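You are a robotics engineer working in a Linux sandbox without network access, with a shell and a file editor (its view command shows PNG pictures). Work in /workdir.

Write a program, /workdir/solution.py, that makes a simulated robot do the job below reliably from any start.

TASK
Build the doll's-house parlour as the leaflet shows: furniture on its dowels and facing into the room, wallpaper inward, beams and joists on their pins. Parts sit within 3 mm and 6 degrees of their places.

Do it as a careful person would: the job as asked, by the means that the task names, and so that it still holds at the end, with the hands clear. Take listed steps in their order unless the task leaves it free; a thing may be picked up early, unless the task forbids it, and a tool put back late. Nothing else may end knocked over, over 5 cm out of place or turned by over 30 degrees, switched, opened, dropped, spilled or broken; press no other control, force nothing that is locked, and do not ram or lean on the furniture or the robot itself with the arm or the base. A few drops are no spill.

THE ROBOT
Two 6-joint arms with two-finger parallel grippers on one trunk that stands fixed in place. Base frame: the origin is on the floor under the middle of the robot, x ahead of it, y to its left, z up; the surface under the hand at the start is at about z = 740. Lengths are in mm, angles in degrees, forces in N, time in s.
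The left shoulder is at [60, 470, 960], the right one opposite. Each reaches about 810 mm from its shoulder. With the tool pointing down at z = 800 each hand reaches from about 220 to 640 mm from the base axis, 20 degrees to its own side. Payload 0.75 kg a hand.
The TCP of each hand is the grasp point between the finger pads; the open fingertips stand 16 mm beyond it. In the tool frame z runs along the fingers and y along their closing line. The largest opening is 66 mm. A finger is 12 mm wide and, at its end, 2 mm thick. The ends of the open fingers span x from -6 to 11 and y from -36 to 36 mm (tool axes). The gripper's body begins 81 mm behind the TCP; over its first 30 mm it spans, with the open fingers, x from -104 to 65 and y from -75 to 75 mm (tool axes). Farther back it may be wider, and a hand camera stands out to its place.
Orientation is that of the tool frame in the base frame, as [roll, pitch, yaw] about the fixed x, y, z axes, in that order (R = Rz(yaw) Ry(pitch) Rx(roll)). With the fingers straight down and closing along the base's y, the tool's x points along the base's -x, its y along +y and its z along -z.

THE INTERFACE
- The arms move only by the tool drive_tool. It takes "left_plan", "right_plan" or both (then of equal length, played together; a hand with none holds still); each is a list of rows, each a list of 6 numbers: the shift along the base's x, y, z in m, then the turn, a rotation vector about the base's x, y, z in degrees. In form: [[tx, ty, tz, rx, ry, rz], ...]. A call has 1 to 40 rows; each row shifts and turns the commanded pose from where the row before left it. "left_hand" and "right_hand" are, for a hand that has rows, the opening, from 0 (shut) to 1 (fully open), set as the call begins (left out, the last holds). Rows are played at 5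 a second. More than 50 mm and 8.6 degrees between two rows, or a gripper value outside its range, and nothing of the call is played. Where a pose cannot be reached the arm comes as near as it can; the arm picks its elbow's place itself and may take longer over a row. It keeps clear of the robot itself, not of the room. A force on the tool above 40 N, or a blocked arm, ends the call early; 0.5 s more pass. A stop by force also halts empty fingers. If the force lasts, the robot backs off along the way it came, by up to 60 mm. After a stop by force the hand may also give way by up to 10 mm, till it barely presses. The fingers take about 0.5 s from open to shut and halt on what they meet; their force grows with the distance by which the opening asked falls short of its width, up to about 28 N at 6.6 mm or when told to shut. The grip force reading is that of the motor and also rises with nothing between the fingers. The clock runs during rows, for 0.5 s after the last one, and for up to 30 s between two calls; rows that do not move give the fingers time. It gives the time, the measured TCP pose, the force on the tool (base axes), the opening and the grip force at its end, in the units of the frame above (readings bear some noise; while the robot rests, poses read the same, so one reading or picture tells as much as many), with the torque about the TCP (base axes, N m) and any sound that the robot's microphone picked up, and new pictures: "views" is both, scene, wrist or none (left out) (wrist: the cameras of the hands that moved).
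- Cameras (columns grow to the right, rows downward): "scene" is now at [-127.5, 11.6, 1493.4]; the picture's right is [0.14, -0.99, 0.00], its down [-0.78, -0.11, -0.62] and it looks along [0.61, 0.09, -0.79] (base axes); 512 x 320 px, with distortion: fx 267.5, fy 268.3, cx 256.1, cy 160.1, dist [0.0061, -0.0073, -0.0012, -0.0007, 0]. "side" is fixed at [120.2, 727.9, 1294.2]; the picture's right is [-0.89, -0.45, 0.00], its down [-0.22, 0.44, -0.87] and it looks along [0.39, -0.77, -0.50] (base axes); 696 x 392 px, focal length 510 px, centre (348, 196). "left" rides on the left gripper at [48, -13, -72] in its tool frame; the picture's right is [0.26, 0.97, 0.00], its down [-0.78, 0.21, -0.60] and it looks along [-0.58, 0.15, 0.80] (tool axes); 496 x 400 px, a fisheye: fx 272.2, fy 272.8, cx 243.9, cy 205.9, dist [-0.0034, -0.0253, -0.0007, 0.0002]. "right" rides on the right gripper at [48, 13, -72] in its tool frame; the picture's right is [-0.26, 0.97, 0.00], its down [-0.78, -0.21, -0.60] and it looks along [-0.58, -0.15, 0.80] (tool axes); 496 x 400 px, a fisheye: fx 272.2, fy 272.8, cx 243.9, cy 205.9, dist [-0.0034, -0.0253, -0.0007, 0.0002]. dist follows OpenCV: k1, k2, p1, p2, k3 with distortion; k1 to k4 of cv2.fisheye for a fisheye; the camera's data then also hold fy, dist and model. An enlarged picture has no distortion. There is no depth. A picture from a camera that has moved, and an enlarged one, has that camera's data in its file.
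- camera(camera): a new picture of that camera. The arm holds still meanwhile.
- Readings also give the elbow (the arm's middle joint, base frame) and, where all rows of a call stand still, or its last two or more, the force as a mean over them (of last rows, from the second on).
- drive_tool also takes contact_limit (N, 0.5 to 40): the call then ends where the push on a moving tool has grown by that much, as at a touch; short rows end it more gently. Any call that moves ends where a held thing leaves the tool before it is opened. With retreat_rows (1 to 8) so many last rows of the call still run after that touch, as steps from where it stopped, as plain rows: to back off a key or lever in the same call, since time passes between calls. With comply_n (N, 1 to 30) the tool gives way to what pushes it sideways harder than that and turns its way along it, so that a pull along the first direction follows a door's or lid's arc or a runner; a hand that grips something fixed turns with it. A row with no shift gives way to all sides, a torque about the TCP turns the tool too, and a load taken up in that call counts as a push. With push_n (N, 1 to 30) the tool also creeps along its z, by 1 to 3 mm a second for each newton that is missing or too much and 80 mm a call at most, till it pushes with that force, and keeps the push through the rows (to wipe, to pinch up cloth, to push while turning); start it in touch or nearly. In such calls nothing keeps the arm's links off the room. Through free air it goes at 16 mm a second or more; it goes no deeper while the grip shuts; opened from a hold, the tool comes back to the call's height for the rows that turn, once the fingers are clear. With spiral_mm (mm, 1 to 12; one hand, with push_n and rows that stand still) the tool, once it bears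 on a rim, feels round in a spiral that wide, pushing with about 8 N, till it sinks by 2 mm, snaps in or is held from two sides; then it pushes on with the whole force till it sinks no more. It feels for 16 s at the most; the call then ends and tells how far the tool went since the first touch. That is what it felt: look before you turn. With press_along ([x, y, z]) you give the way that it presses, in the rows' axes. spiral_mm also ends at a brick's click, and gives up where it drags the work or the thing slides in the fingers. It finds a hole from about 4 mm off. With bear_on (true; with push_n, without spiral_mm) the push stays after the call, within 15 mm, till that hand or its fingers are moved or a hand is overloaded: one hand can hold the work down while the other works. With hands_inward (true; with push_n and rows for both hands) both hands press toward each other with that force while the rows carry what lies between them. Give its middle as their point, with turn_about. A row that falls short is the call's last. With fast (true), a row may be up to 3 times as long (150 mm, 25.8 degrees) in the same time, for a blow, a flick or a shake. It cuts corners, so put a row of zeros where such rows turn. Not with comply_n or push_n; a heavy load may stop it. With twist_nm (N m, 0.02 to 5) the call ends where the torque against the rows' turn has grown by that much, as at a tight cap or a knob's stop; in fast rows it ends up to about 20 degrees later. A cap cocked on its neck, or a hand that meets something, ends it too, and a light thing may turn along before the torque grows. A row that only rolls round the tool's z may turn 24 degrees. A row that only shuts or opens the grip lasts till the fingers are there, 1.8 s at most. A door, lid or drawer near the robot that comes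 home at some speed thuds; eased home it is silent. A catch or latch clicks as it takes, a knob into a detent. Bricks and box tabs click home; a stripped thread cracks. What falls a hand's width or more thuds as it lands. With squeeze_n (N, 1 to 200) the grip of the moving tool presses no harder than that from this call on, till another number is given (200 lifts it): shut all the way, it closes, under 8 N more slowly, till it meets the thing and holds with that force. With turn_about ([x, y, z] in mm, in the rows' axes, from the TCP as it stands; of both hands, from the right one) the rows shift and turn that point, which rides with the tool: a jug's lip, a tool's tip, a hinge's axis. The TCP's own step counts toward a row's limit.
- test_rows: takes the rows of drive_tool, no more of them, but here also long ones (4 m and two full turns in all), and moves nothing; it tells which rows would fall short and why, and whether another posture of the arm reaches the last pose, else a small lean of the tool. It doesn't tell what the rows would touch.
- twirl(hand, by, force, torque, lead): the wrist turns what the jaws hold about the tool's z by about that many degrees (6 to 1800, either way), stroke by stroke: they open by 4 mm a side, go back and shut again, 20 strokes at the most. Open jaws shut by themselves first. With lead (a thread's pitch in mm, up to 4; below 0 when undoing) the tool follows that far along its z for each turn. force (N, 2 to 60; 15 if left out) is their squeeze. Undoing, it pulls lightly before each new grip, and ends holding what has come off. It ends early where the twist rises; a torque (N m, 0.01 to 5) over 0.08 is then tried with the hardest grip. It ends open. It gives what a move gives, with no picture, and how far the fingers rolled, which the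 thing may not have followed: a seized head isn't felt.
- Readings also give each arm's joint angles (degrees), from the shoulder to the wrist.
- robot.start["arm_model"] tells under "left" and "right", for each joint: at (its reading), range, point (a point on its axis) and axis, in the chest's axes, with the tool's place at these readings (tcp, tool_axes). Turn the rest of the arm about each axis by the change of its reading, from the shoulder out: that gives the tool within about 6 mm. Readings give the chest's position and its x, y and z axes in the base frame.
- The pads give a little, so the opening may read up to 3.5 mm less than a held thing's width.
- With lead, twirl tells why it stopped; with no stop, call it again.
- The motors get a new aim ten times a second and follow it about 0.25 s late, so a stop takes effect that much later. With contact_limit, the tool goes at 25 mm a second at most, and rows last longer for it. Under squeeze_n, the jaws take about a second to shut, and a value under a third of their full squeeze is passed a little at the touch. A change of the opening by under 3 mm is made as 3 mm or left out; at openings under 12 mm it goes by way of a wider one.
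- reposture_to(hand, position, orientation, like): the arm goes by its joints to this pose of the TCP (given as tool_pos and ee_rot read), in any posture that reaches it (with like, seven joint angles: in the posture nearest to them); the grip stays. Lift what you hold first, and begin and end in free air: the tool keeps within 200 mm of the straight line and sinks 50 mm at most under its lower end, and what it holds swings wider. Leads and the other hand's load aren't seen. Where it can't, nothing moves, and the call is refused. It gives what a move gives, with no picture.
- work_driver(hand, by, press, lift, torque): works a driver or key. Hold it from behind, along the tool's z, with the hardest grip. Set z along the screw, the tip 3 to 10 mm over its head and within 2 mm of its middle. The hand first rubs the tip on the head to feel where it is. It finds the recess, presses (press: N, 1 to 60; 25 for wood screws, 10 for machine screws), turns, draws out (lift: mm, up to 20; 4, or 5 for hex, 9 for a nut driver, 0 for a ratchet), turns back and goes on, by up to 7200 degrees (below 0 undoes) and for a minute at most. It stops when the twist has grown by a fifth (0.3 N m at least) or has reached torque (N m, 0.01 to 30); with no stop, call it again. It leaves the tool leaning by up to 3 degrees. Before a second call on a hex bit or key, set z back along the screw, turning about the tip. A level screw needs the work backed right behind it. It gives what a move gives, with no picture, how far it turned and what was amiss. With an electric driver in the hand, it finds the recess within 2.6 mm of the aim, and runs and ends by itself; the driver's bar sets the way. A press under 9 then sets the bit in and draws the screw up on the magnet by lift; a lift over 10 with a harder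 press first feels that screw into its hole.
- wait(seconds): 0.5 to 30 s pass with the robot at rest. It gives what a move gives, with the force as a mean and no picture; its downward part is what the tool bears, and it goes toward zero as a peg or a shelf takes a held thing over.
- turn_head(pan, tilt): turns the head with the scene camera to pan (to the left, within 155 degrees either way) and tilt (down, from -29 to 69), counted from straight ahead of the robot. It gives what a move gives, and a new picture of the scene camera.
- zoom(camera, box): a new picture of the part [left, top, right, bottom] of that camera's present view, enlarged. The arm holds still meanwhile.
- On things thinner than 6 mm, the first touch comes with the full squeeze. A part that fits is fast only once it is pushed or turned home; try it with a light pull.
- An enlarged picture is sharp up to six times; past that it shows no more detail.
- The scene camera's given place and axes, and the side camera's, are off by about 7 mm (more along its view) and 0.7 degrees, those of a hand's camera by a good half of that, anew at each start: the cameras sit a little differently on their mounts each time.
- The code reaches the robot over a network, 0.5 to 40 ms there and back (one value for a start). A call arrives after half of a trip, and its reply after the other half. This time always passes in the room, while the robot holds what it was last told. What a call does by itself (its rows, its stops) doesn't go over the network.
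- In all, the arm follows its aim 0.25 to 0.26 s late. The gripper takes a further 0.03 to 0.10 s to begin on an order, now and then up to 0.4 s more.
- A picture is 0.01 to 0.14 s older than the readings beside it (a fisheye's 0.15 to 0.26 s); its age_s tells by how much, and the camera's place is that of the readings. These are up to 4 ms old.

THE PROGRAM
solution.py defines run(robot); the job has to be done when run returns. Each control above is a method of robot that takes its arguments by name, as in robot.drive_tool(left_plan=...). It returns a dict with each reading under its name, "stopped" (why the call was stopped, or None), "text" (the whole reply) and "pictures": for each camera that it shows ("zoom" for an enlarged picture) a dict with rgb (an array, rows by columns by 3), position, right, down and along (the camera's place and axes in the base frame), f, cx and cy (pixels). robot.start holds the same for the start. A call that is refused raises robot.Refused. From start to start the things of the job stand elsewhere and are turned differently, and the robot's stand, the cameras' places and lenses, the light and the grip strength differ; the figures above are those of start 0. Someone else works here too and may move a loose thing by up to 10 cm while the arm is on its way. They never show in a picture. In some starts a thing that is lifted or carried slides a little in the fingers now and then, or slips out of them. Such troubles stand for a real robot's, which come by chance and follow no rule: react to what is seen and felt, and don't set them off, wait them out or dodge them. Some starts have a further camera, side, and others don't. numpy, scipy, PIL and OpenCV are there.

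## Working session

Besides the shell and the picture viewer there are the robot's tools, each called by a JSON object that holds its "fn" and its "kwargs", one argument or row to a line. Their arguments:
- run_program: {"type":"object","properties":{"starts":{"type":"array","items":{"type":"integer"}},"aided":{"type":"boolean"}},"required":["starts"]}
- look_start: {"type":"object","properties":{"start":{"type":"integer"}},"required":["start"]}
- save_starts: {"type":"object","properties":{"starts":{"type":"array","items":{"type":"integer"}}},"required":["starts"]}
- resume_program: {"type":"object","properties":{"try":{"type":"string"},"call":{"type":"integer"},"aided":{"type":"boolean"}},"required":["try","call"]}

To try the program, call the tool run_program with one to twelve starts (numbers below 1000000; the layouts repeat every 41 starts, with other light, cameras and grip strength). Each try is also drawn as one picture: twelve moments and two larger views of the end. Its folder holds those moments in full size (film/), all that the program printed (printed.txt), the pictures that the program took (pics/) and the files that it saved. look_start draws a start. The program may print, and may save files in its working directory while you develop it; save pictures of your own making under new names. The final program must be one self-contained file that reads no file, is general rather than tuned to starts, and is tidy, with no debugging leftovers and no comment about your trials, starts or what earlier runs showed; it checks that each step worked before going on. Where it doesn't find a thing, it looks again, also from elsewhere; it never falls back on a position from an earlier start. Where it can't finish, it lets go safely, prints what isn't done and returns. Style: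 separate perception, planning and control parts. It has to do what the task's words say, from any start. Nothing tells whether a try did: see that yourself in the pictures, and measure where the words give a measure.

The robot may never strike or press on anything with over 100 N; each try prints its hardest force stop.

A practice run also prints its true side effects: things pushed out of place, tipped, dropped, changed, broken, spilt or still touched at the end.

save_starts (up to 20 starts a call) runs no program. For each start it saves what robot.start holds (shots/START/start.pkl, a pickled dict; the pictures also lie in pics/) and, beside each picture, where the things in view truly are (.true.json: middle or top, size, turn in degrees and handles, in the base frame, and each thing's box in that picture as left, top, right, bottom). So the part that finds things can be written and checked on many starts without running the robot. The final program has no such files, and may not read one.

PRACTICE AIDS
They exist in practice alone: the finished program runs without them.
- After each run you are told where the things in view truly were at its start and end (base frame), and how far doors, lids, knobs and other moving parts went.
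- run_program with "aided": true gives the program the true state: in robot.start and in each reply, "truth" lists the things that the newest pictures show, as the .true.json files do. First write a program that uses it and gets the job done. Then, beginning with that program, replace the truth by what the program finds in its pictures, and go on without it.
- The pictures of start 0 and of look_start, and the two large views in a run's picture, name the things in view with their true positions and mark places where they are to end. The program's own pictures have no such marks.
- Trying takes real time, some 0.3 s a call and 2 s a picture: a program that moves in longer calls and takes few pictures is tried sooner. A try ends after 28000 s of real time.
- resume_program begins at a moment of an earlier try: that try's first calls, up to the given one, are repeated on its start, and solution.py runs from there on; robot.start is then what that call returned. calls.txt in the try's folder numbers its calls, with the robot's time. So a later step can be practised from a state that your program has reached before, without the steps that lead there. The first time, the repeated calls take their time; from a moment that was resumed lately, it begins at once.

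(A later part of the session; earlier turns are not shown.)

{"fn": "run_program", "kwargs": {
  "starts": [55,66,48,50,60,42,47,54,68,45],
  "aided": true
}}

```text
start 55: the program ran to its end; ended at 1418 s after 856 calls; force stops 0; side effects: none; picture: runs/037_start55/film.png
truly, at the start (base frame, mm): model fireplace middle [376.0, -150.0, 776.0], turned 25.0 degrees; model dresser middle [415.0, -257.0, 789.0], turned 38.0 degrees; model longcase clock middle [468.0, -332.0, 792.0], turned -90.0 degrees; round model table middle [401.0, -51.0, 766.0], turned -78.0 degrees; model armchair middle [440.0, -422.0, 757.0], turned -93.0 degrees; slotted corner post middle [415.0, 370.0, 819.0], turned -90.0 degrees; slotted corner post middle [415.0, 318.0, 819.0], turned -90.0 degrees; slotted corner post middle [415.0, 266.0, 819.0], turned -90.0 degrees; slotted corner post middle [415.0, 214.0, 819.0], turned -90.0 degrees; long wall panel middle [656.0, 292.0, 804.0], turned -90.0 degrees; window wall panel middle [587.0, 292.0, 804.0], turned -90.0 degrees; door wall panel middle [513.0, 292.0, 804.0], turned -90.0 degrees; long ceiling beam middle [662.0, -255.0, 767.0], turned -90.0 degrees; pale ceiling joist middle [566.0, -256.0, 762.0], turned -90.0 degrees; long ceiling beam middle [612.0, -324.0, 766.0], turned -88.0 degrees; pale ceiling joist middle [523.0, -255.0, 762.0], turned -90.0 degrees
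truly, at the end (base frame, mm): model fireplace middle [610.0, 20.0, 794.0], turned -90.0 degrees; model dresser middle [611.0, 81.0, 807.0], turned -91.0 degrees; model longcase clock middle [611.0, -42.0, 810.0], turned -90.0 degrees; round model table middle [541.0, 53.0, 784.0], turned -54.0 degrees; model armchair middle [544.0, -21.0, 790.0], turned -125.0 degrees; slotted corner post middle [493.0, -79.0, 823.0], turned 90.0 degrees; slotted corner post middle [494.0, 121.0, 823.0], turned 0.0 degrees; slotted corner post middle [623.0, -80.0, 823.0], turned 180.0 degrees; slotted corner post middle [624.0, 121.0, 823.0], turned 90.0 degrees; long wall panel middle [623.0, 20.0, 822.0], turned -90.0 degrees; window wall panel middle [559.0, 121.0, 822.0], turned 0.0 degrees; door wall panel middle [557.0, -79.0, 822.0], turned 180.0 degrees; long ceiling beam middle [494.0, 21.0, 887.0], turned -90.0 degrees; pale ceiling joist middle [559.0, 57.0, 892.0], turned 0.0 degrees; long ceiling beam middle [623.0, 20.0, 887.0], turned 90.0 degrees; pale ceiling joist middle [559.0, -15.0, 892.0], turned 180.0 degrees
At the long wall: the long wall has been moved
[] c856 cpu 247 wall 1931

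start 66: the program ran to its end; ended at 1493 s after 906 calls; force stops 0; side effects: none; picture: runs/037_start66/film.png
truly, at the start (base frame, mm): model fireplace middle [417.0, -100.0, 776.0], turned -110.0 degrees; model dresser middle [382.0, -537.0, 749.0], turned 174.0 degrees; model longcase clock middle [468.0, -432.0, 792.0], turned -90.0 degrees; round model table middle [435.0, -266.0, 766.0], turned 34.0 degrees; model armchair middle [501.0, -495.0, 768.0], turned 52.0 degrees; slotted corner post middle [415.0, 270.0, 819.0], turned -90.0 degrees; slotted corner post middle [415.0, 218.0, 819.0], turned -90.0 degrees; slotted corner post middle [415.0, 166.0, 819.0], turned -90.0 degrees; slotted corner post middle [415.0, 114.0, 819.0], turned -90.0 degrees; long wall panel middle [656.0, 192.0, 804.0], turned -90.0 degrees; window wall panel middle [587.0, 192.0, 804.0], turned -90.0 degrees; door wall panel middle [513.0, 192.0, 804.0], turned -90.0 degrees; long ceiling beam middle [662.0, -355.0, 767.0], turned -90.0 degrees; pale ceiling joist middle [566.0, -356.0, 762.0], turned -90.0 degrees; long ceiling beam middle [614.0, -355.0, 767.0], turned -90.0 degrees; pale ceiling joist middle [524.0, -355.0, 762.0], turned -90.0 degrees
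truly, at the end (base frame, mm): model fireplace middle [611.0, -80.0, 794.0], turned -90.0 degrees; model dresser middle [611.0, -19.0, 807.0], turned -90.0 degrees; model longcase clock middle [613.0, -143.0, 810.0], turned -90.0 degrees; round model table middle [541.0, -48.0, 784.0], turned 11.0 degrees; model armchair middle [545.0, -122.0, 790.0], turned -125.0 degrees; slotted corner post middle [624.0, 20.0, 823.0], turned 0.0 degrees; slotted corner post middle [494.0, 20.0, 823.0], turned -90.0 degrees; slotted corner post middle [494.0, -180.0, 823.0], turned -90.0 degrees; slotted corner post middle [625.0, -180.0, 823.0], turned -90.0 degrees; long wall panel middle [623.0, -81.0, 822.0], turned -90.0 degrees; window wall panel middle [558.0, 20.0, 822.0], turned 0.0 degrees; door wall panel middle [559.0, -180.0, 822.0], turned -180.0 degrees; long ceiling beam middle [494.0, -80.0, 887.0], turned -90.0 degrees; pale ceiling joist middle [559.0, -44.0, 892.0], turned 0.0 degrees; long ceiling beam middle [625.0, -80.0, 887.0], turned -90.0 degrees; pale ceiling joist middle [560.0, -116.0, 892.0], turned -180.0 degrees
At the dresser: no clear way for the left hand
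While looking round: no clear way back for the left hand
At the dresser: no clear way for the left hand
While looking round: no clear way back for the left hand
At the dresser: no clear way for the left hand
While looking round: no clear way back for the left hand
At the dresser: no clear way back for the left hand
While looking round: no clear way back for the left hand
At the dresser: no clear way for the left hand
While looking round: no clear way back for the left hand
[] c906 cpu 284 wall 2006

start 48: the program ran to its end; ended at 1254 s after 775 calls; force stops 0; side effects: none; picture: runs/037_start48/film.png
truly, at the start (base frame, mm): model fireplace middle [436.0, -138.0, 776.0], turned -27.0 degrees; model dresser middle [477.0, -465.0, 779.0], turned 113.0 degrees; model longcase clock middle [518.0, -382.0, 792.0], turned -90.0 degrees; round model table middle [442.0, -33.0, 766.0], turned 109.0 degrees; model armchair middle [622.0, -420.0, 772.0], turned -112.0 degrees; slotted corner post middle [465.0, 320.0, 819.0], turned -90.0 degrees; slotted corner post middle [465.0, 268.0, 819.0], turned -90.0 degrees; slotted corner post middle [465.0, 216.0, 819.0], turned -90.0 degrees; slotted corner post middle [465.0, 164.0, 819.0], turned -90.0 degrees; long wall panel middle [706.0, 242.0, 804.0], turned -90.0 degrees; window wall panel middle [637.0, 242.0, 804.0], turned -90.0 degrees; door wall panel middle [563.0, 242.0, 804.0], turned -90.0 degrees; long ceiling beam middle [712.0, -305.0, 767.0], turned -90.0 degrees; pale ceiling joist middle [616.0, -306.0, 762.0], turned -90.0 degrees; long ceiling beam middle [664.0, -305.0, 767.0], turned -90.0 degrees; pale ceiling joist middle [573.0, -305.0, 762.0], turned -90.0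 degrees
truly, at the end (base frame, mm): model fireplace middle [660.0, -29.0, 794.0], turned -90.0 degrees; model dresser middle [660.0, 32.0, 807.0], turned -90.0 degrees; model longcase clock middle [661.0, -93.0, 810.0], turned -88.0 degrees; round model table middle [590.0, 2.0, 784.0], turned 163.0 degrees; model armchair middle [594.0, -71.0, 790.0], turned -125.0 degrees; slotted corner post middle [673.0, 71.0, 823.0], turned 0.0 degrees; slotted corner post middle [542.0, 71.0, 823.0], turned -90.0 degrees; slotted corner post middle [543.0, -130.0, 823.0], turned -180.0 degrees; slotted corner post middle [673.0, -130.0, 823.0], turned -90.0 degrees; long wall panel middle [672.0, -29.0, 822.0], turned -90.0 degrees; window wall panel middle [607.0, 71.0, 822.0], turned 0.0 degrees; door wall panel middle [607.0, -130.0, 822.0], turned 180.0 degrees; long ceiling beam middle [543.0, -30.0, 887.0], turned -90.0 degrees; pale ceiling joist middle [608.0, -66.0, 892.0], turned -180.0 degrees; long ceiling beam middle [673.0, -29.0, 887.0], turned -90.0 degrees; pale ceiling joist middle [608.0, 6.0, 892.0], turned 180.0 degrees
[] c775 cpu 244 wall 1786

start 50: the program ran to its end; ended at 1295 s after 788 calls; force stops 0; side effects: none; picture: runs/037_start50/film.png
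truly, at the start (base frame, mm): model fireplace middle [447.0, -24.0, 776.0], turned 117.0 degrees; model dresser middle [566.0, -363.0, 789.0], turned 154.0 degrees; model longcase clock middle [518.0, -332.0, 792.0], turned -90.0 degrees; round model table middle [461.0, -95.0, 766.0], turned -173.0 degrees; model armchair middle [551.0, -412.0, 762.0], turned 169.0 degrees; slotted corner post middle [465.0, 370.0, 819.0], turned -90.0 degrees; slotted corner post middle [465.0, 318.0, 819.0], turned -90.0 degrees; slotted corner post middle [465.0, 266.0, 819.0], turned -90.0 degrees; slotted corner post middle [465.0, 214.0, 819.0], turned -90.0 degrees; long wall panel middle [706.0, 292.0, 804.0], turned -90.0 degrees; window wall panel middle [637.0, 292.0, 804.0], turned -90.0 degrees; door wall panel middle [563.0, 292.0, 804.0], turned -90.0 degrees; long ceiling beam middle [712.0, -255.0, 767.0], turned -90.0 degrees; pale ceiling joist middle [616.0, -256.0, 762.0], turned -90.0 degrees; long ceiling beam middle [664.0, -255.0, 767.0], turned -90.0 degrees; pale ceiling joist middle [573.0, -255.0, 762.0], turned -90.0 degrees
truly, at the end (base frame, mm): model fireplace middle [660.0, 21.0, 794.0], turned -90.0 degrees; model dresser middle [660.0, 82.0, 807.0], turned -90.0 degrees; model longcase clock middle [662.0, -41.0, 810.0], turned -91.0 degrees; round model table middle [590.0, 53.0, 784.0], turned -112.0 degrees; model armchair middle [595.0, -21.0, 790.0], turned -124.0 degrees; slotted corner post middle [544.0, -79.0, 823.0], turned -90.0 degrees; slotted corner post middle [543.0, 121.0, 823.0], turned 90.0 degrees; slotted corner post middle [755.0, -135.0, 757.0], turned 0.0 degrees; slotted corner post middle [673.0, 122.0, 823.0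], turned 91.0 degrees; long wall panel middle [676.0, 20.0, 822.0], turned -88.0 degrees; window wall panel middle [607.0, 121.0, 822.0], turned 0.0 degrees; door wall panel middle [608.0, -79.0, 822.0], turned -179.0 degrees; long ceiling beam middle [672.0, 21.0, 887.0], turned -91.0 degrees; pale ceiling joist middle [616.0, -255.0, 762.0], turned -90.0 degrees; long ceiling beam middle [664.0, -254.0, 767.0], turned -90.0 degrees; pale ceiling joist middle [573.0, -254.0, 762.0], turned -90.0 degrees
At the clock: the clock does not show in the right hand
At the clock: the clock does not show in the right hand
At the clock: the clock does not show in the right hand
At the clock: the clock is not where it was
At the post: no way to bring a post to its place
At the post: no way to bring a post to its place
At the post: no way to bring a post to its place
At the post: no way to bring a post to its place
At the post: no way to bring a post to its place
At the post: no way to bring a post to its place
At the post: no way to bring a post to its place
['post', 'beam', 'joist', 'joist'] c788 cpu 234 wall 1714

start 60: the program ran to its end; ended at 1387 s after 846 calls; force stops 0; side effects: none; picture: runs/037_start60/film.png
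truly, at the start (base frame, mm): model fireplace middle [443.0, -34.0, 776.0], turned -6.0 degrees; model dresser middle [530.0, -273.0, 789.0], turned -79.0 degrees; model longcase clock middle [518.0, -332.0, 792.0], turned -90.0 degrees; round model table middle [479.0, -112.0, 766.0], turned -156.0 degrees; model armchair middle [462.0, -370.0, 772.0], turned -65.0 degrees; slotted corner post middle [465.0, 370.0, 819.0], turned -90.0 degrees; slotted corner post middle [465.0, 318.0, 819.0], turned -90.0 degrees; slotted corner post middle [465.0, 266.0, 819.0], turned -90.0 degrees; slotted corner post middle [465.0, 214.0, 819.0], turned -90.0 degrees; long wall panel middle [706.0, 292.0, 804.0], turned -90.0 degrees; window wall panel middle [637.0, 292.0, 804.0], turned -90.0 degrees; door wall panel middle [563.0, 292.0, 804.0], turned -90.0 degrees; long ceiling beam middle [712.0, -255.0, 767.0], turned -90.0 degrees; pale ceiling joist middle [616.0, -256.0, 762.0], turned -90.0 degrees; long ceiling beam middle [664.0, -255.0, 767.0], turned -90.0 degrees; pale ceiling joist middle [574.0, -255.0, 762.0], turned -90.0 degrees
truly, at the end (base frame, mm): model fireplace middle [662.0, 20.0, 794.0], turned -90.0 degrees; model dresser middle [663.0, 81.0, 807.0], turned -90.0 degrees; model longcase clock middle [664.0, -43.0, 810.0], turned -90.0 degrees; round model table middle [593.0, 52.0, 784.0], turned -126.0 degrees; model armchair middle [597.0, -21.0, 790.0], turned -125.0 degrees; slotted corner post middle [545.0, -80.0, 823.0], turned -90.0 degrees; slotted corner post middle [545.0, 121.0, 823.0], turned 90.0 degrees; slotted corner post middle [676.0, -80.0, 823.0], turned 90.0 degrees; slotted corner post middle [676.0, 120.0, 823.0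], turned 90.0 degrees; long wall panel middle [675.0, 21.0, 822.0], turned -90.0 degrees; window wall panel middle [610.0, 120.0, 822.0], turned 0.0 degrees; door wall panel middle [610.0, -80.0, 822.0], turned -180.0 degrees; long ceiling beam middle [675.0, 20.0, 887.0], turned -90.0 degrees; pale ceiling joist middle [610.0, 56.0, 892.0], turned 0.0 degrees; long ceiling beam middle [545.0, 21.0, 887.0], turned -90.0 degrees; pale ceiling joist middle [611.0, -15.0, 892.0], turned 180.0 degrees
At the joist: the fingers missed the joist
[] c846 cpu 232 wall 1886

start 42: the program ran to its end; ended at 1223 s after 755 calls; force stops 0; side effects: none; picture: runs/037_start42/film.png
truly, at the start (base frame, mm): model fireplace middle [386.0, -274.0, 776.0], turned -95.0 degrees; model dresser middle [468.0, -405.0, 789.0], turned -90.0 degrees; model longcase clock middle [468.0, -482.0, 792.0], turned -90.0 degrees; round model table middle [408.0, -345.0, 766.0], turned -90.0 degrees; model armchair middle [382.0, -415.0, 772.0], turned -179.0 degrees; slotted corner post middle [415.0, 220.0, 819.0], turned -90.0 degrees; slotted corner post middle [415.0, 168.0, 819.0], turned -90.0 degrees; slotted corner post middle [415.0, 116.0, 819.0], turned -90.0 degrees; slotted corner post middle [415.0, 64.0, 819.0], turned -90.0 degrees; long wall panel middle [656.0, 142.0, 804.0], turned -90.0 degrees; window wall panel middle [587.0, 142.0, 804.0], turned -90.0 degrees; door wall panel middle [513.0, 142.0, 804.0], turned -90.0 degrees; long ceiling beam middle [662.0, -405.0, 767.0], turned -90.0 degrees; pale ceiling joist middle [566.0, -406.0, 762.0], turned -90.0 degrees; long ceiling beam middle [613.0, -429.0, 767.0], turned 91.0 degrees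; pale ceiling joist middle [523.0, -405.0, 762.0], turned -90.0 degrees
truly, at the end (base frame, mm): model fireplace middle [612.0, -130.0, 794.0], turned -90.0 degrees; model dresser middle [612.0, -69.0, 807.0], turned -91.0 degrees; model longcase clock middle [613.0, -193.0, 810.0], turned -90.0 degrees; round model table middle [542.0, -98.0, 784.0], turned -104.0 degrees; model armchair middle [546.0, -172.0, 790.0], turned -125.0 degrees; slotted corner post middle [495.0, -30.0, 823.0], turned -90.0 degrees; slotted corner post middle [494.0, -230.0, 823.0], turned -180.0 degrees; slotted corner post middle [625.0, -230.0, 823.0], turned -90.0 degrees; slotted corner post middle [625.0, -30.0, 823.0], turned 180.0 degrees; long wall panel middle [624.0, -130.0, 822.0], turned -90.0 degrees; window wall panel middle [559.0, -30.0, 822.0], turned 0.0 degrees; door wall panel middle [559.0, -230.0, 822.0], turned -180.0 degrees; long ceiling beam middle [625.0, -130.0, 887.0], turned -90.0 degrees; pale ceiling joist middle [560.0, -94.0, 892.0], turned 0.0 degrees; long ceiling beam middle [495.0, -130.0, 887.0], turned 90.0 degrees; pale ceiling joist middle [560.0, -166.0, 892.0], turned 0.0 degrees
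[] c755 cpu 225 wall 1744

start 47: the program ran to its end; ended at 1259 s after 769 calls; force stops 0; side effects: none; picture: runs/037_start47/film.png
truly, at the start (base frame, mm): model fireplace middle [413.0, -266.0, 776.0], turned -144.0 degrees; model dresser middle [392.0, -396.0, 789.0], turned -20.0 degrees; model longcase clock middle [468.0, -432.0, 792.0], turned -90.0 degrees; round model table middle [378.0, -194.0, 766.0], turned -168.0 degrees; model armchair middle [397.0, -447.0, 772.0], turned 104.0 degrees; slotted corner post middle [415.0, 270.0, 819.0], turned -90.0 degrees; slotted corner post middle [415.0, 218.0, 819.0], turned -90.0 degrees; slotted corner post middle [415.0, 166.0, 819.0], turned -90.0 degrees; slotted corner post middle [415.0, 114.0, 819.0], turned -90.0 degrees; long wall panel middle [656.0, 192.0, 804.0], turned -90.0 degrees; window wall panel middle [587.0, 192.0, 804.0], turned -90.0 degrees; door wall panel middle [513.0, 192.0, 804.0], turned -90.0 degrees; long ceiling beam middle [662.0, -355.0, 767.0], turned -90.0 degrees; pale ceiling joist middle [566.0, -356.0, 762.0], turned -90.0 degrees; long ceiling beam middle [614.0, -355.0, 767.0], turned -90.0 degrees; pale ceiling joist middle [524.0, -355.0, 762.0], turned -90.0 degrees
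truly, at the end (base frame, mm): model fireplace middle [611.0, -80.0, 794.0], turned -90.0 degrees; model dresser middle [612.0, -20.0, 807.0], turned -90.0 degrees; model longcase clock middle [612.0, -143.0, 810.0], turned -90.0 degrees; round model table middle [541.0, -48.0, 784.0], turned 154.0 degrees; model armchair middle [545.0, -122.0, 790.0], turned -125.0 degrees; slotted corner post middle [625.0, 20.0, 823.0], turned 0.0 degrees; slotted corner post middle [495.0, 20.0, 823.0], turned -90.0 degrees; slotted corner post middle [494.0, -180.0, 823.0], turned -90.0 degrees; slotted corner post middle [624.0, -181.0, 823.0], turned -90.0 degrees; long wall panel middle [624.0, -80.0, 822.0], turned -90.0 degrees; window wall panel middle [559.0, 20.0, 822.0], turned 0.0 degrees; door wall panel middle [559.0, -180.0, 822.0], turned 180.0 degrees; long ceiling beam middle [495.0, -80.0, 887.0], turned -90.0 degrees; pale ceiling joist middle [560.0, -45.0, 892.0], turned 180.0 degrees; long ceiling beam middle [624.0, -81.0, 887.0], turned -90.0 degrees; pale ceiling joist middle [560.0, -116.0, 892.0], turned 0.0 degrees
[] c769 cpu 238 wall 1818

start 54: the program ran to its end; ended at 1345 s after 801 calls; force stops 0; side effects: none; picture: runs/037_start54/film.png
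truly, at the start (base frame, mm): model fireplace middle [375.0, -42.0, 776.0], turned -26.0 degrees; model dresser middle [401.0, -212.0, 789.0], turned -147.0 degrees; model longcase clock middle [418.0, -332.0, 792.0], turned -90.0 degrees; round model table middle [347.0, -133.0, 766.0], turned 42.0 degrees; model armchair middle [413.0, -398.0, 762.0], turned -3.0 degrees; slotted corner post middle [365.0, 370.0, 819.0], turned -90.0 degrees; slotted corner post middle [365.0, 318.0, 819.0], turned -90.0 degrees; slotted corner post middle [365.0, 266.0, 819.0], turned -90.0 degrees; slotted corner post middle [365.0, 214.0, 819.0], turned -90.0 degrees; long wall panel middle [606.0, 292.0, 804.0], turned -90.0 degrees; window wall panel middle [537.0, 292.0, 804.0], turned -90.0 degrees; door wall panel middle [463.0, 292.0, 804.0], turned -90.0 degrees; long ceiling beam middle [612.0, -255.0, 767.0], turned -90.0 degrees; pale ceiling joist middle [516.0, -256.0, 762.0], turned -90.0 degrees; long ceiling beam middle [564.0, -255.0, 767.0], turned -90.0 degrees; pale ceiling joist middle [474.0, -255.0, 762.0], turned -90.0 degrees
truly, at the end (base frame, mm): model fireplace middle [562.0, 20.0, 794.0], turned -90.0 degrees; model dresser middle [561.0, 82.0, 807.0], turned -90.0 degrees; model longcase clock middle [563.0, -43.0, 810.0], turned -88.0 degrees; round model table middle [492.0, 52.0, 784.0], turned 33.0 degrees; model armchair middle [496.0, -22.0, 790.0], turned -124.0 degrees; slotted corner post middle [576.0, -80.0, 823.0], turned -89.0 degrees; slotted corner post middle [445.0, -80.0, 823.0], turned 90.0 degrees; slotted corner post middle [444.0, 120.0, 823.0], turned 90.0 degrees; slotted corner post middle [574.0, 121.0, 823.0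], turned 90.0 degrees; long wall panel middle [574.0, 21.0, 822.0], turned -90.0 degrees; window wall panel middle [510.0, 120.0, 822.0], turned 1.0 degrees; door wall panel middle [510.0, -80.0, 822.0], turned -180.0 degrees; long ceiling beam middle [445.0, 20.0, 887.0], turned -90.0 degrees; pale ceiling joist middle [510.0, -16.0, 892.0], turned -180.0 degrees; long ceiling beam middle [575.0, 21.0, 887.0], turned -90.0 degrees; pale ceiling joist middle [510.0, 56.0, 892.0], turned 0.0 degrees
[] c801 cpu 247 wall 1769

start 68: the program ran to its end; ended at 1321 s after 793 calls; force stops 0; side effects: none; picture: runs/037_start68/film.png
truly, at the start (base frame, mm): model fireplace middle [331.0, -14.0, 776.0], turned 10.0 degrees; model dresser middle [406.0, -379.0, 789.0], turned 28.0 degrees; model longcase clock middle [418.0, -332.0, 792.0], turned -90.0 degrees; round model table middle [347.0, -85.0, 766.0], turned 156.0 degrees; model armchair middle [337.0, -404.0, 767.0], turned 52.0 degrees; slotted corner post middle [365.0, 370.0, 819.0], turned -90.0 degrees; slotted corner post middle [365.0, 318.0, 819.0], turned -90.0 degrees; slotted corner post middle [365.0, 266.0, 819.0], turned -90.0 degrees; slotted corner post middle [365.0, 214.0, 819.0], turned -90.0 degrees; long wall panel middle [606.0, 292.0, 804.0], turned -90.0 degrees; window wall panel middle [537.0, 292.0, 804.0], turned -90.0 degrees; door wall panel middle [463.0, 292.0, 804.0], turned -90.0 degrees; long ceiling beam middle [612.0, -255.0, 767.0], turned -90.0 degrees; pale ceiling joist middle [516.0, -256.0, 762.0], turned -90.0 degrees; long ceiling beam middle [564.0, -255.0, 767.0], turned -90.0 degrees; pale ceiling joist middle [474.0, -255.0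, 762.0], turned -90.0 degrees
truly, at the end (base frame, mm): model fireplace middle [561.0, 21.0, 794.0], turned -90.0 degrees; model dresser middle [561.0, 82.0, 807.0], turned -90.0 degrees; model longcase clock middle [562.0, -43.0, 810.0], turned -90.0 degrees; round model table middle [491.0, 52.0, 784.0], turned 178.0 degrees; model armchair middle [495.0, -21.0, 790.0], turned -124.0 degrees; slotted corner post middle [444.0, -79.0, 823.0], turned 90.0 degrees; slotted corner post middle [444.0, 121.0, 823.0], turned 90.0 degrees; slotted corner post middle [574.0, -80.0, 823.0], turned 90.0 degrees; slotted corner post middle [574.0, 121.0, 823.0], turned 90.0 degrees; long wall panel middle [574.0, 21.0, 822.0], turned -90.0 degrees; window wall panel middle [510.0, 121.0, 822.0], turned 0.0 degrees; door wall panel middle [510.0, -79.0, 822.0], turned 180.0 degrees; long ceiling beam middle [444.0, 21.0, 887.0], turned -90.0 degrees; pale ceiling joist middle [510.0, 56.0, 892.0], turned 0.0 degrees; long ceiling beam middle [575.0, 21.0, 888.0], turned -90.0 degrees; pale ceiling joist middle [510.0, -16.0, 892.0], turned 180.0 degrees
[] c793 cpu 261 wall 1765

start 45: the program ran to its end; ended at 1375 s after 816 calls; force stops 0; side effects: none; picture: runs/037_start45/film.png
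truly, at the start (base frame, mm): model fireplace middle [381.0, -15.0, 776.0], turned -85.0 degrees; model dresser middle [477.0, -230.0, 789.0], turned -84.0 degrees; model longcase clock middle [468.0, -332.0, 792.0], turned -90.0 degrees; round model table middle [409.0, -112.0, 766.0], turned 142.0 degrees; model armchair middle [471.0, -411.0, 762.0], turned 62.0 degrees; slotted corner post middle [415.0, 370.0, 819.0], turned -90.0 degrees; slotted corner post middle [415.0, 318.0, 819.0], turned -90.0 degrees; slotted corner post middle [415.0, 266.0, 819.0], turned -90.0 degrees; slotted corner post middle [415.0, 214.0, 819.0], turned -90.0 degrees; long wall panel middle [656.0, 292.0, 804.0], turned -90.0 degrees; window wall panel middle [587.0, 292.0, 804.0], turned -90.0 degrees; door wall panel middle [513.0, 292.0, 804.0], turned -90.0 degrees; long ceiling beam middle [662.0, -255.0, 767.0], turned -90.0 degrees; pale ceiling joist middle [566.0, -256.0, 762.0], turned -90.0 degrees; long ceiling beam middle [614.0, -255.0, 767.0], turned -90.0 degrees; pale ceiling joist middle [523.0, -255.0, 762.0], turned -90.0 degrees
truly, at the end (base frame, mm): model fireplace middle [611.0, 20.0, 794.0], turned -90.0 degrees; model dresser middle [611.0, 80.0, 807.0], turned -90.0 degrees; model longcase clock middle [612.0, -43.0, 810.0], turned -90.0 degrees; round model table middle [541.0, 52.0, 784.0], turned 102.0 degrees; model armchair middle [545.0, -22.0, 790.0], turned -124.0 degrees; slotted corner post middle [624.0, -80.0, 823.0], turned -90.0 degrees; slotted corner post middle [494.0, -80.0, 823.0], turned 90.0 degrees; slotted corner post middle [494.0, 120.0, 823.0], turned -90.0 degrees; slotted corner post middle [624.0, 120.0, 823.0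], turned 90.0 degrees; long wall panel middle [623.0, 20.0, 822.0], turned -90.0 degrees; window wall panel middle [559.0, 120.0, 822.0], turned 0.0 degrees; door wall panel middle [558.0, -80.0, 822.0], turned -180.0 degrees; long ceiling beam middle [494.0, 20.0, 887.0], turned -90.0 degrees; pale ceiling joist middle [560.0, -16.0, 892.0], turned -180.0 degrees; long ceiling beam middle [624.0, 20.0, 887.0], turned -90.0 degrees; pale ceiling joist middle [560.0, 56.0, 892.0], turned 0.0 degrees
[] c816 cpu 242 wall 1844
```

```bash
cd /workdir; ls; ls runs | tail -15; wc -l src/*.py; cat build.sh; cat dev/lg.sh
```

```text
build.sh
dev
pics
runs
shots
solution.py
src
start0
v
032_start50
033_start49
034_start49
035_start49
036_start49
037_start42
037_start45
037_start47
037_start48
037_start50
037_start54
037_start55
037_start60
037_start66
037_start68
   188 src/00_head.py
   177 src/10_models.py
   105 src/15_arm.py
   345 src/20_vision.py
    82 src/22_reckon.py
   107 src/23_world.py
    34 src/24_kit.py
   188 src/25_search.py
   130 src/26_eyes.py
   131 src/27_finder.py
   135 src/30_paths.py
   154 src/31_grasps.py
   341 src/33_plans.py
   144 src/40_hand.py
   101 src/42_moves.py
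   259 src/44_job.py
    65 src/45_slide.py
   224 src/46_build.py
  2910 total
#!/bin/sh
# build.sh [dev files]: concatenate the sources (and dev add-ons) into solution.py
cd /workdir; cat src/*.py "$@" > solution.py
#!/bin/sh
# lg.sh RUN START
cd /workdir; cat runs/$1_start$2/log.txt | cut -c1-190 | grep -v "^  File\|^    ~\|^    r=f" | sed 's/np.float64//g; s/  */ /g; s/\[ /[/g; s/ \]/]/g'
```

```bash
cd /workdir; cat src/44_job.py
```

```text
# ======================================================================================
# Control: handling one part
# ======================================================================================

class Handler:
    """Picks a part up, passes it from hand to hand and sets it, checking each stage by sight."""

    # How a part may have slid in the fingers, as (angle, drop): the likely ways, and the others.
    SLIDES = ([(0, 0), (-13, 2), (13, 2), (0, 7), (-13, 7), (13, 7)],
              [(0, 16), (0, 26), *itertools.product((-28, 28, -44, 44, -62, 62), (0, 12))])

    def __init__(self, world, planner, eyes, finder, mover):
        self.world, self.planner, self.eyes, self.finder, self.mover = world, planner, eyes, finder, mover

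    def _lose(self, part):
        self.world.forget(part)
        return Trouble(f"the {part.name} is not where it was")

    def _head_view(self, part):
        return self.eyes.from_head(part.corners)

    def _in_fingers(self, part, at, slide):
        """Covariance of a held part's pose, given how far it may have slid along the pads."""
        tool = self.world.tool(part.holder)
        axes = np.kron(np.eye(2), tool[:3, :3])
        local = spread_of((slide, 0.65, slide), (1.3, 1.5 * slide, 1.3))
        return repivot(axes @ local @ axes.T, apply(tool, PAD), apply(at, part.shape.middle))

    def watch(self, part, reply=None, helped=False, extra=()):
        """Measure how a part lies in the fingers, maybe with the help of the other hand's camera. Returns the views."""
        hand = part.holder
        if not part.hold.gripping:
            raise Trouble(f"the {part.name} has slipped from the fingers")
        views = [self.eyes.from_hand(hand, reply), self._head_view(part), *extra]
        if helped:
            views.append(self.eyes.from_hand(self.world.other(hand)))
        tool, thought = self.world.tool(hand), part.pose
        closing, pads = tool[:3, 1], apply(tool, PAD)
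        for slides in self.SLIDES:
            rivals = [motion(np.r_[drop * (closing[2] * closing - Z), angle * closing], pads) @ thought for angle, drop in slides]
            sighting = self.finder.locate(part, views, self._in_fingers(part, part.pose, 0.9),
                                          [(at, self._in_fingers(part, at, 3.5)) for at in rivals], slides is self.SLIDES[-1])
            if sighting.clear:
                break
        if sighting.absent:
            raise Trouble(f"the {part.name} does not show in the {hand.name} hand")
        return views

    def _check_approach(self, part, view):
        """Make sure that a part and its neighbours are still where they were, before the fingers go among them."""
        near = [p for p in self.world.loose() if np.linalg.norm(p.middle - part.middle) < 130 + p.shape.radius]
        gone = self.finder.gone(near, [view, self.eyes.from_head(np.vstack([p.corners for p in near]))])
        for moved_part in gone:
            self.world.forget(moved_part)
        if gone:
            raise Trouble(f"the {gone[0].name} has been moved")

    def _close_on(self, part, hold):
        """Bring the open fingers round a part, by sight, and shut them."""
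        hand, mover, grasp, planned = hold.hand, self.mover, hold.grasp, part.pose
        reply = mover.travel(hand, part.pose @ grasp @ pose(-STAND_OFF * Z), hold.opening, look=True,
                             check=None if part.holder else lambda view: self._check_approach(part, view))
        views = [self.eyes.from_hand(hand, reply)]
        if part.holder:
            doubt = spread_of(2.5, 2.5)
            self.watch(part, extra=views)
        else:
            doubt = STANDING
            if self.finder.locate(part, views + [self._head_view(part)], doubt, flips=True).absent:
                raise self._lose(part)
        if np.linalg.norm(gap(planned @ grasp, part.pose @ grasp) * (1, 1, 1, 0.7, 0.7, 0.7)) > 11:
            raise Trouble(f"the {part.name} lies otherwise than was thought")
        for back, share in ((14, 0.3), (0, 0.15), (0, 0.15), (0, 0.15)):
            goal = part.pose @ grasp @ pose(-back * Z)
            if (np.abs((inverse(goal) @ self.world.tool(hand))[:3, 3]) < (1.8, 1.3, 1.8)).all():
                break
            self.finder.locate(part, [self.eyes.from_hand(hand, mover.glide(hand, goal, look=True))], doubt * share)
        reached = inverse(part.pose) @ self.world.tool(hand)
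        off = apply(inverse(hold.grasp) @ reached, PAD)[1]
        weakness = weakness_of(part.name, (reached @ pose(-off * Y))[None], hold.width)[0]
        if abs(off) < 5 and weakness < hold.weakness + 3 and mover.shut(hold):
            return
        self.planner.failures[hand].append(part.pose @ hold.grasp)
        mover.open_to(hand, hold.opening)
        mover.glide(hand, self.world.tool(hand) @ pose(-STAND_OFF * Z))
        raise Trouble(f"the fingers missed the {part.name}")

    def _take(self, part, hold):
        """Shut the fingers on a part, and reckon that the pads square and centre it."""
        self._close_on(part, hold)
        grip = inverse(self.world.tool(hold.hand)) @ part.pose
        square = motion(np.r_[0, 0, 0, np.degrees(np.cross(grip[:3, :3] @ hold.grasp[:3, 1], Y))], PAD) @ grip
        grip = shifted(square, -apply(square, apply(hold.grasp, PAD))[1] * Y)
        part.hold = Hold(hold.hand, inverse(grip), hold.width, hold.weakness)
        self.world.refresh()

    def pick(self, part, hold):
        """Take a part and lift it clear."""
        rise = max(self.planner.way_out(part), LIFT)
        self._take(part, hold)
        low, high = (shifted(self.world.tool(hold.hand), up * Z) for up in (rise - 14, rise))
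        self.watch(part, self.mover.glide(hold.hand, low, high @ pose(-4 * Z), step=4, free=False, look=True))

    def pass_over(self, part, hold, meeting):
        giver = part.hold
        self.mover.travel(giver.hand, meeting @ giver.grasp)
        self._take(part, hold)
        self.mover.open_to(giver.hand, giver.opening - 4)
        self.mover.glide(giver.hand, self.world.tool(giver.hand) @ pose(-45 * Z), step=7)
        self.watch(part, helped=True)

    def lift_out(self, part):
        """Raise a held part clear of whatever it is in."""
        start, rise = part.pose, self.planner.way_out(part)
        for left in np.arange(0, rise, 20)[::-1]:
            self.mover.carry(part, shifted(start, (rise - left) * Z), free=False)

    def _hover(self, part, place):
        """Bring a held part over its place, and see how it lies in the fingers. Returns its Landing and the views."""
        for _ in range(3):
            landing = self.planner.landing(part, place)
            if landing is None:
                break
            hover = landing.at(place.entry + HOVER + 8)
            views = self.watch(part, self.mover.travel(part.holder, hover @ part.hold.grasp, look=True))
            if difference(part.name, part.pose, hover) < 5:
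                return landing, views
        raise Trouble(f"the {part.name} has shifted in the fingers")

    def _let_go(self, part, rest):
        """Open the fingers and draw them back. Returns what the hand then sees."""
        hand = part.holder
        self.mover.release(part.hold)
        tool, part.hold, part.pose = self.world.tool(hand), None, rest
        reply = self.mover.glide(hand, shifted(tool, Z) @ pose(-14 * Z), shifted(tool, 4 * Z) @ pose(-36 * Z), look=True)
        return self.eyes.from_hand(hand, reply)

    def put_down(self, part, place):
        landing, _ = self._hover(part, place)
        self.mover.carry(part, landing.seat, step=4, press=3)
        if self.finder.locate(part, [self._let_go(part, landing.seat), self._head_view(part)], STANDING).absent:
            raise self._lose(part)

    def lay_aside(self, part):
        """Stand a held wall in its rack again; or else lower a held part, turned as it is, onto a free spot of the mat."""
        for place in self.planner.rack_places(part)[:1]:
            with contextlib.suppress(Trouble):
                self.fit(part, place)
            self.world.unseat(part)
        rest = self.planner.free_spot(part) if part.holder else None
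        if rest is not None:
            self.mover.travel(part.holder, shifted(rest, 15 * Z) @ part.hold.grasp)
            self.mover.carry(part, rest, step=4, press=2)
            self._let_go(part, rest)

    def _post_watcher(self, part, place, landing, views):
        """Send the free hand to where its camera best shows a held part's foot over its place."""
        watcher = self.world.other(part.holder)
        tools = [landing.at(height) @ part.hold.grasp @ pose(-back * Z)
                 for height, back in ((landing.early, 0), (landing.early, 30), (place.entry, 0))]
        vantages = self.planner.vantages(watcher, apply(landing.at(place.entry + 12), (0, 0, part.shape.low[2])), tools)
        if vantages:
            self.mover.travel(watcher, self.eyes.best_vantage(watcher, vantages, part, views), FULL_OPENING)

    def _engage(self, part, landing):
        """Centre a part just over what takes it, and feel it in. Returns whether it has sunk.

        Posts tip over with whatever rubs their tops, so a wall can only be tried straight.
        """
        mover, entry = self.mover, landing.entry

        def sunk():
            return landing.height_of(part) < entry - min(entry / 2, 4)

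        hover = landing.at(entry + HOVER)
        self.watch(part, mover.carry(part, hover, look=True), helped=True)
        if difference(part.name, part.pose, hover) > 9:
            raise Trouble(f"the {part.name} has shifted in the fingers")
        mover.centre(part, landing.at(entry + HOVER - 1), 0.8)
        mover.carry(part, landing.at(entry - 2), step=3, press=5.5)
        for radii in ((0.8, 3), (3, 5.5)):
            if not sunk() and part.name not in WALLS:
                mover.circle(part, landing.at(entry - 2), radii)
        return sunk()

    def _lower(self, part, landing):
        """Lower an engaged part by stages, and wriggle it where it sticks. Returns whether it is seen to be down."""
        mover, stalls = self.mover, 0

        def astray(limit):
            goal = landing.at(landing.height_of(part))
            return np.linalg.norm(apply(goal, part.feet) - apply(part.pose, part.feet), axis=1).max() > limit

        for stage in itertools.count():
            aim = max(landing.height_of(part) - (14 if stage else 8), landing.early)
            limit = aim + (4 if aim else 2)
            mover.carry(part, landing.at(aim), free=False, press=0 if aim else 3 + 3 * stalls)
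            if not stage or aim == landing.early or landing.height_of(part) > limit:
                self.watch(part, helped=True)
            stuck = landing.height_of(part) > limit
            stalls += stuck
            if astray(7.5) or stalls == 3:
                return False
            if stuck:
                mover.circle(part, landing.at(landing.height_of(part) - 1), (0.8, 3))
            elif aim == landing.early:
                mover.centre(part, landing.at(landing.height_of(part)), 1.5, free=False)
                return not astray(5.5)

    def fit(self, part, place):
        landing, views = self._hover(part, place)
        self._post_watcher(part, place, landing, views)
        self.watch(part, helped=True)
        grasp = part.hold.grasp
        for _ in range(8 if part.name in WALLS else 4):
            if self._engage(part, landing) and self._lower(part, landing):
                break
            self.lift_out(part)
            if np.linalg.norm(gap(grasp, part.hold.grasp)) > 9:
                raise Trouble(f"the {part.name} has shifted in the fingers")
        else:
            self.planner.failures[part.holder].append(landing.seat @ part.hold.grasp)
            raise Trouble(f"the {part.name} does not go in")
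        watcher = self.world.other(part.holder)
        views = [self._let_go(part, landing.seat), self.eyes.from_hand(watcher), self._head_view(part)]
        hung = [(shifted(landing.seat, rise * Z), SEATED) for rise in np.arange(6, landing.early + 7, 6)]
        if self.finder.locate(part, views, SEATED, hung, flips=True).absent:
            raise self._lose(part)
        if not place.takes(part):
            raise Trouble(f"the {part.name} does not sit right")

    def inspect(self, part):
        """Measure a part that lies free, with the head and each free hand from its best vantage. Returns a Sighting."""
        world, views = self.world, [self._head_view(part)]
        for hand in world.hands:
            vantages = [] if world.load(hand) else self.planner.vantages(hand, part.middle, [world.tool(world.other(hand))])
            if vantages:
                with contextlib.suppress(Trouble):
                    vantage = self.eyes.best_vantage(hand, vantages, part, views)
                    views.append(self.eyes.from_hand(hand, self.mover.travel(hand, vantage, FULL_OPENING, look=True)))
                    self.mover.rest(hand)
        return self.finder.locate(part, views, SEATED, [(part.pose, 3 * SEATED + STANDING)])

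    def bring(self, part, place, plan):
        for _ in range(9):
            if not part.holder:
                self.pick(part, plan.holds[0])
            elif len(plan.holds) > 1:
                self.pass_over(part, plan.holds[1], plan.meetings[0])
            elif plan.place is not place:
                self.put_down(part, plan.place)
            else:
                return self.fit(part, place)
            plan = self.planner.plan(part, place)
            if plan is None:
                break
        raise Trouble(f"no way to bring the {part.name} to its place")
```

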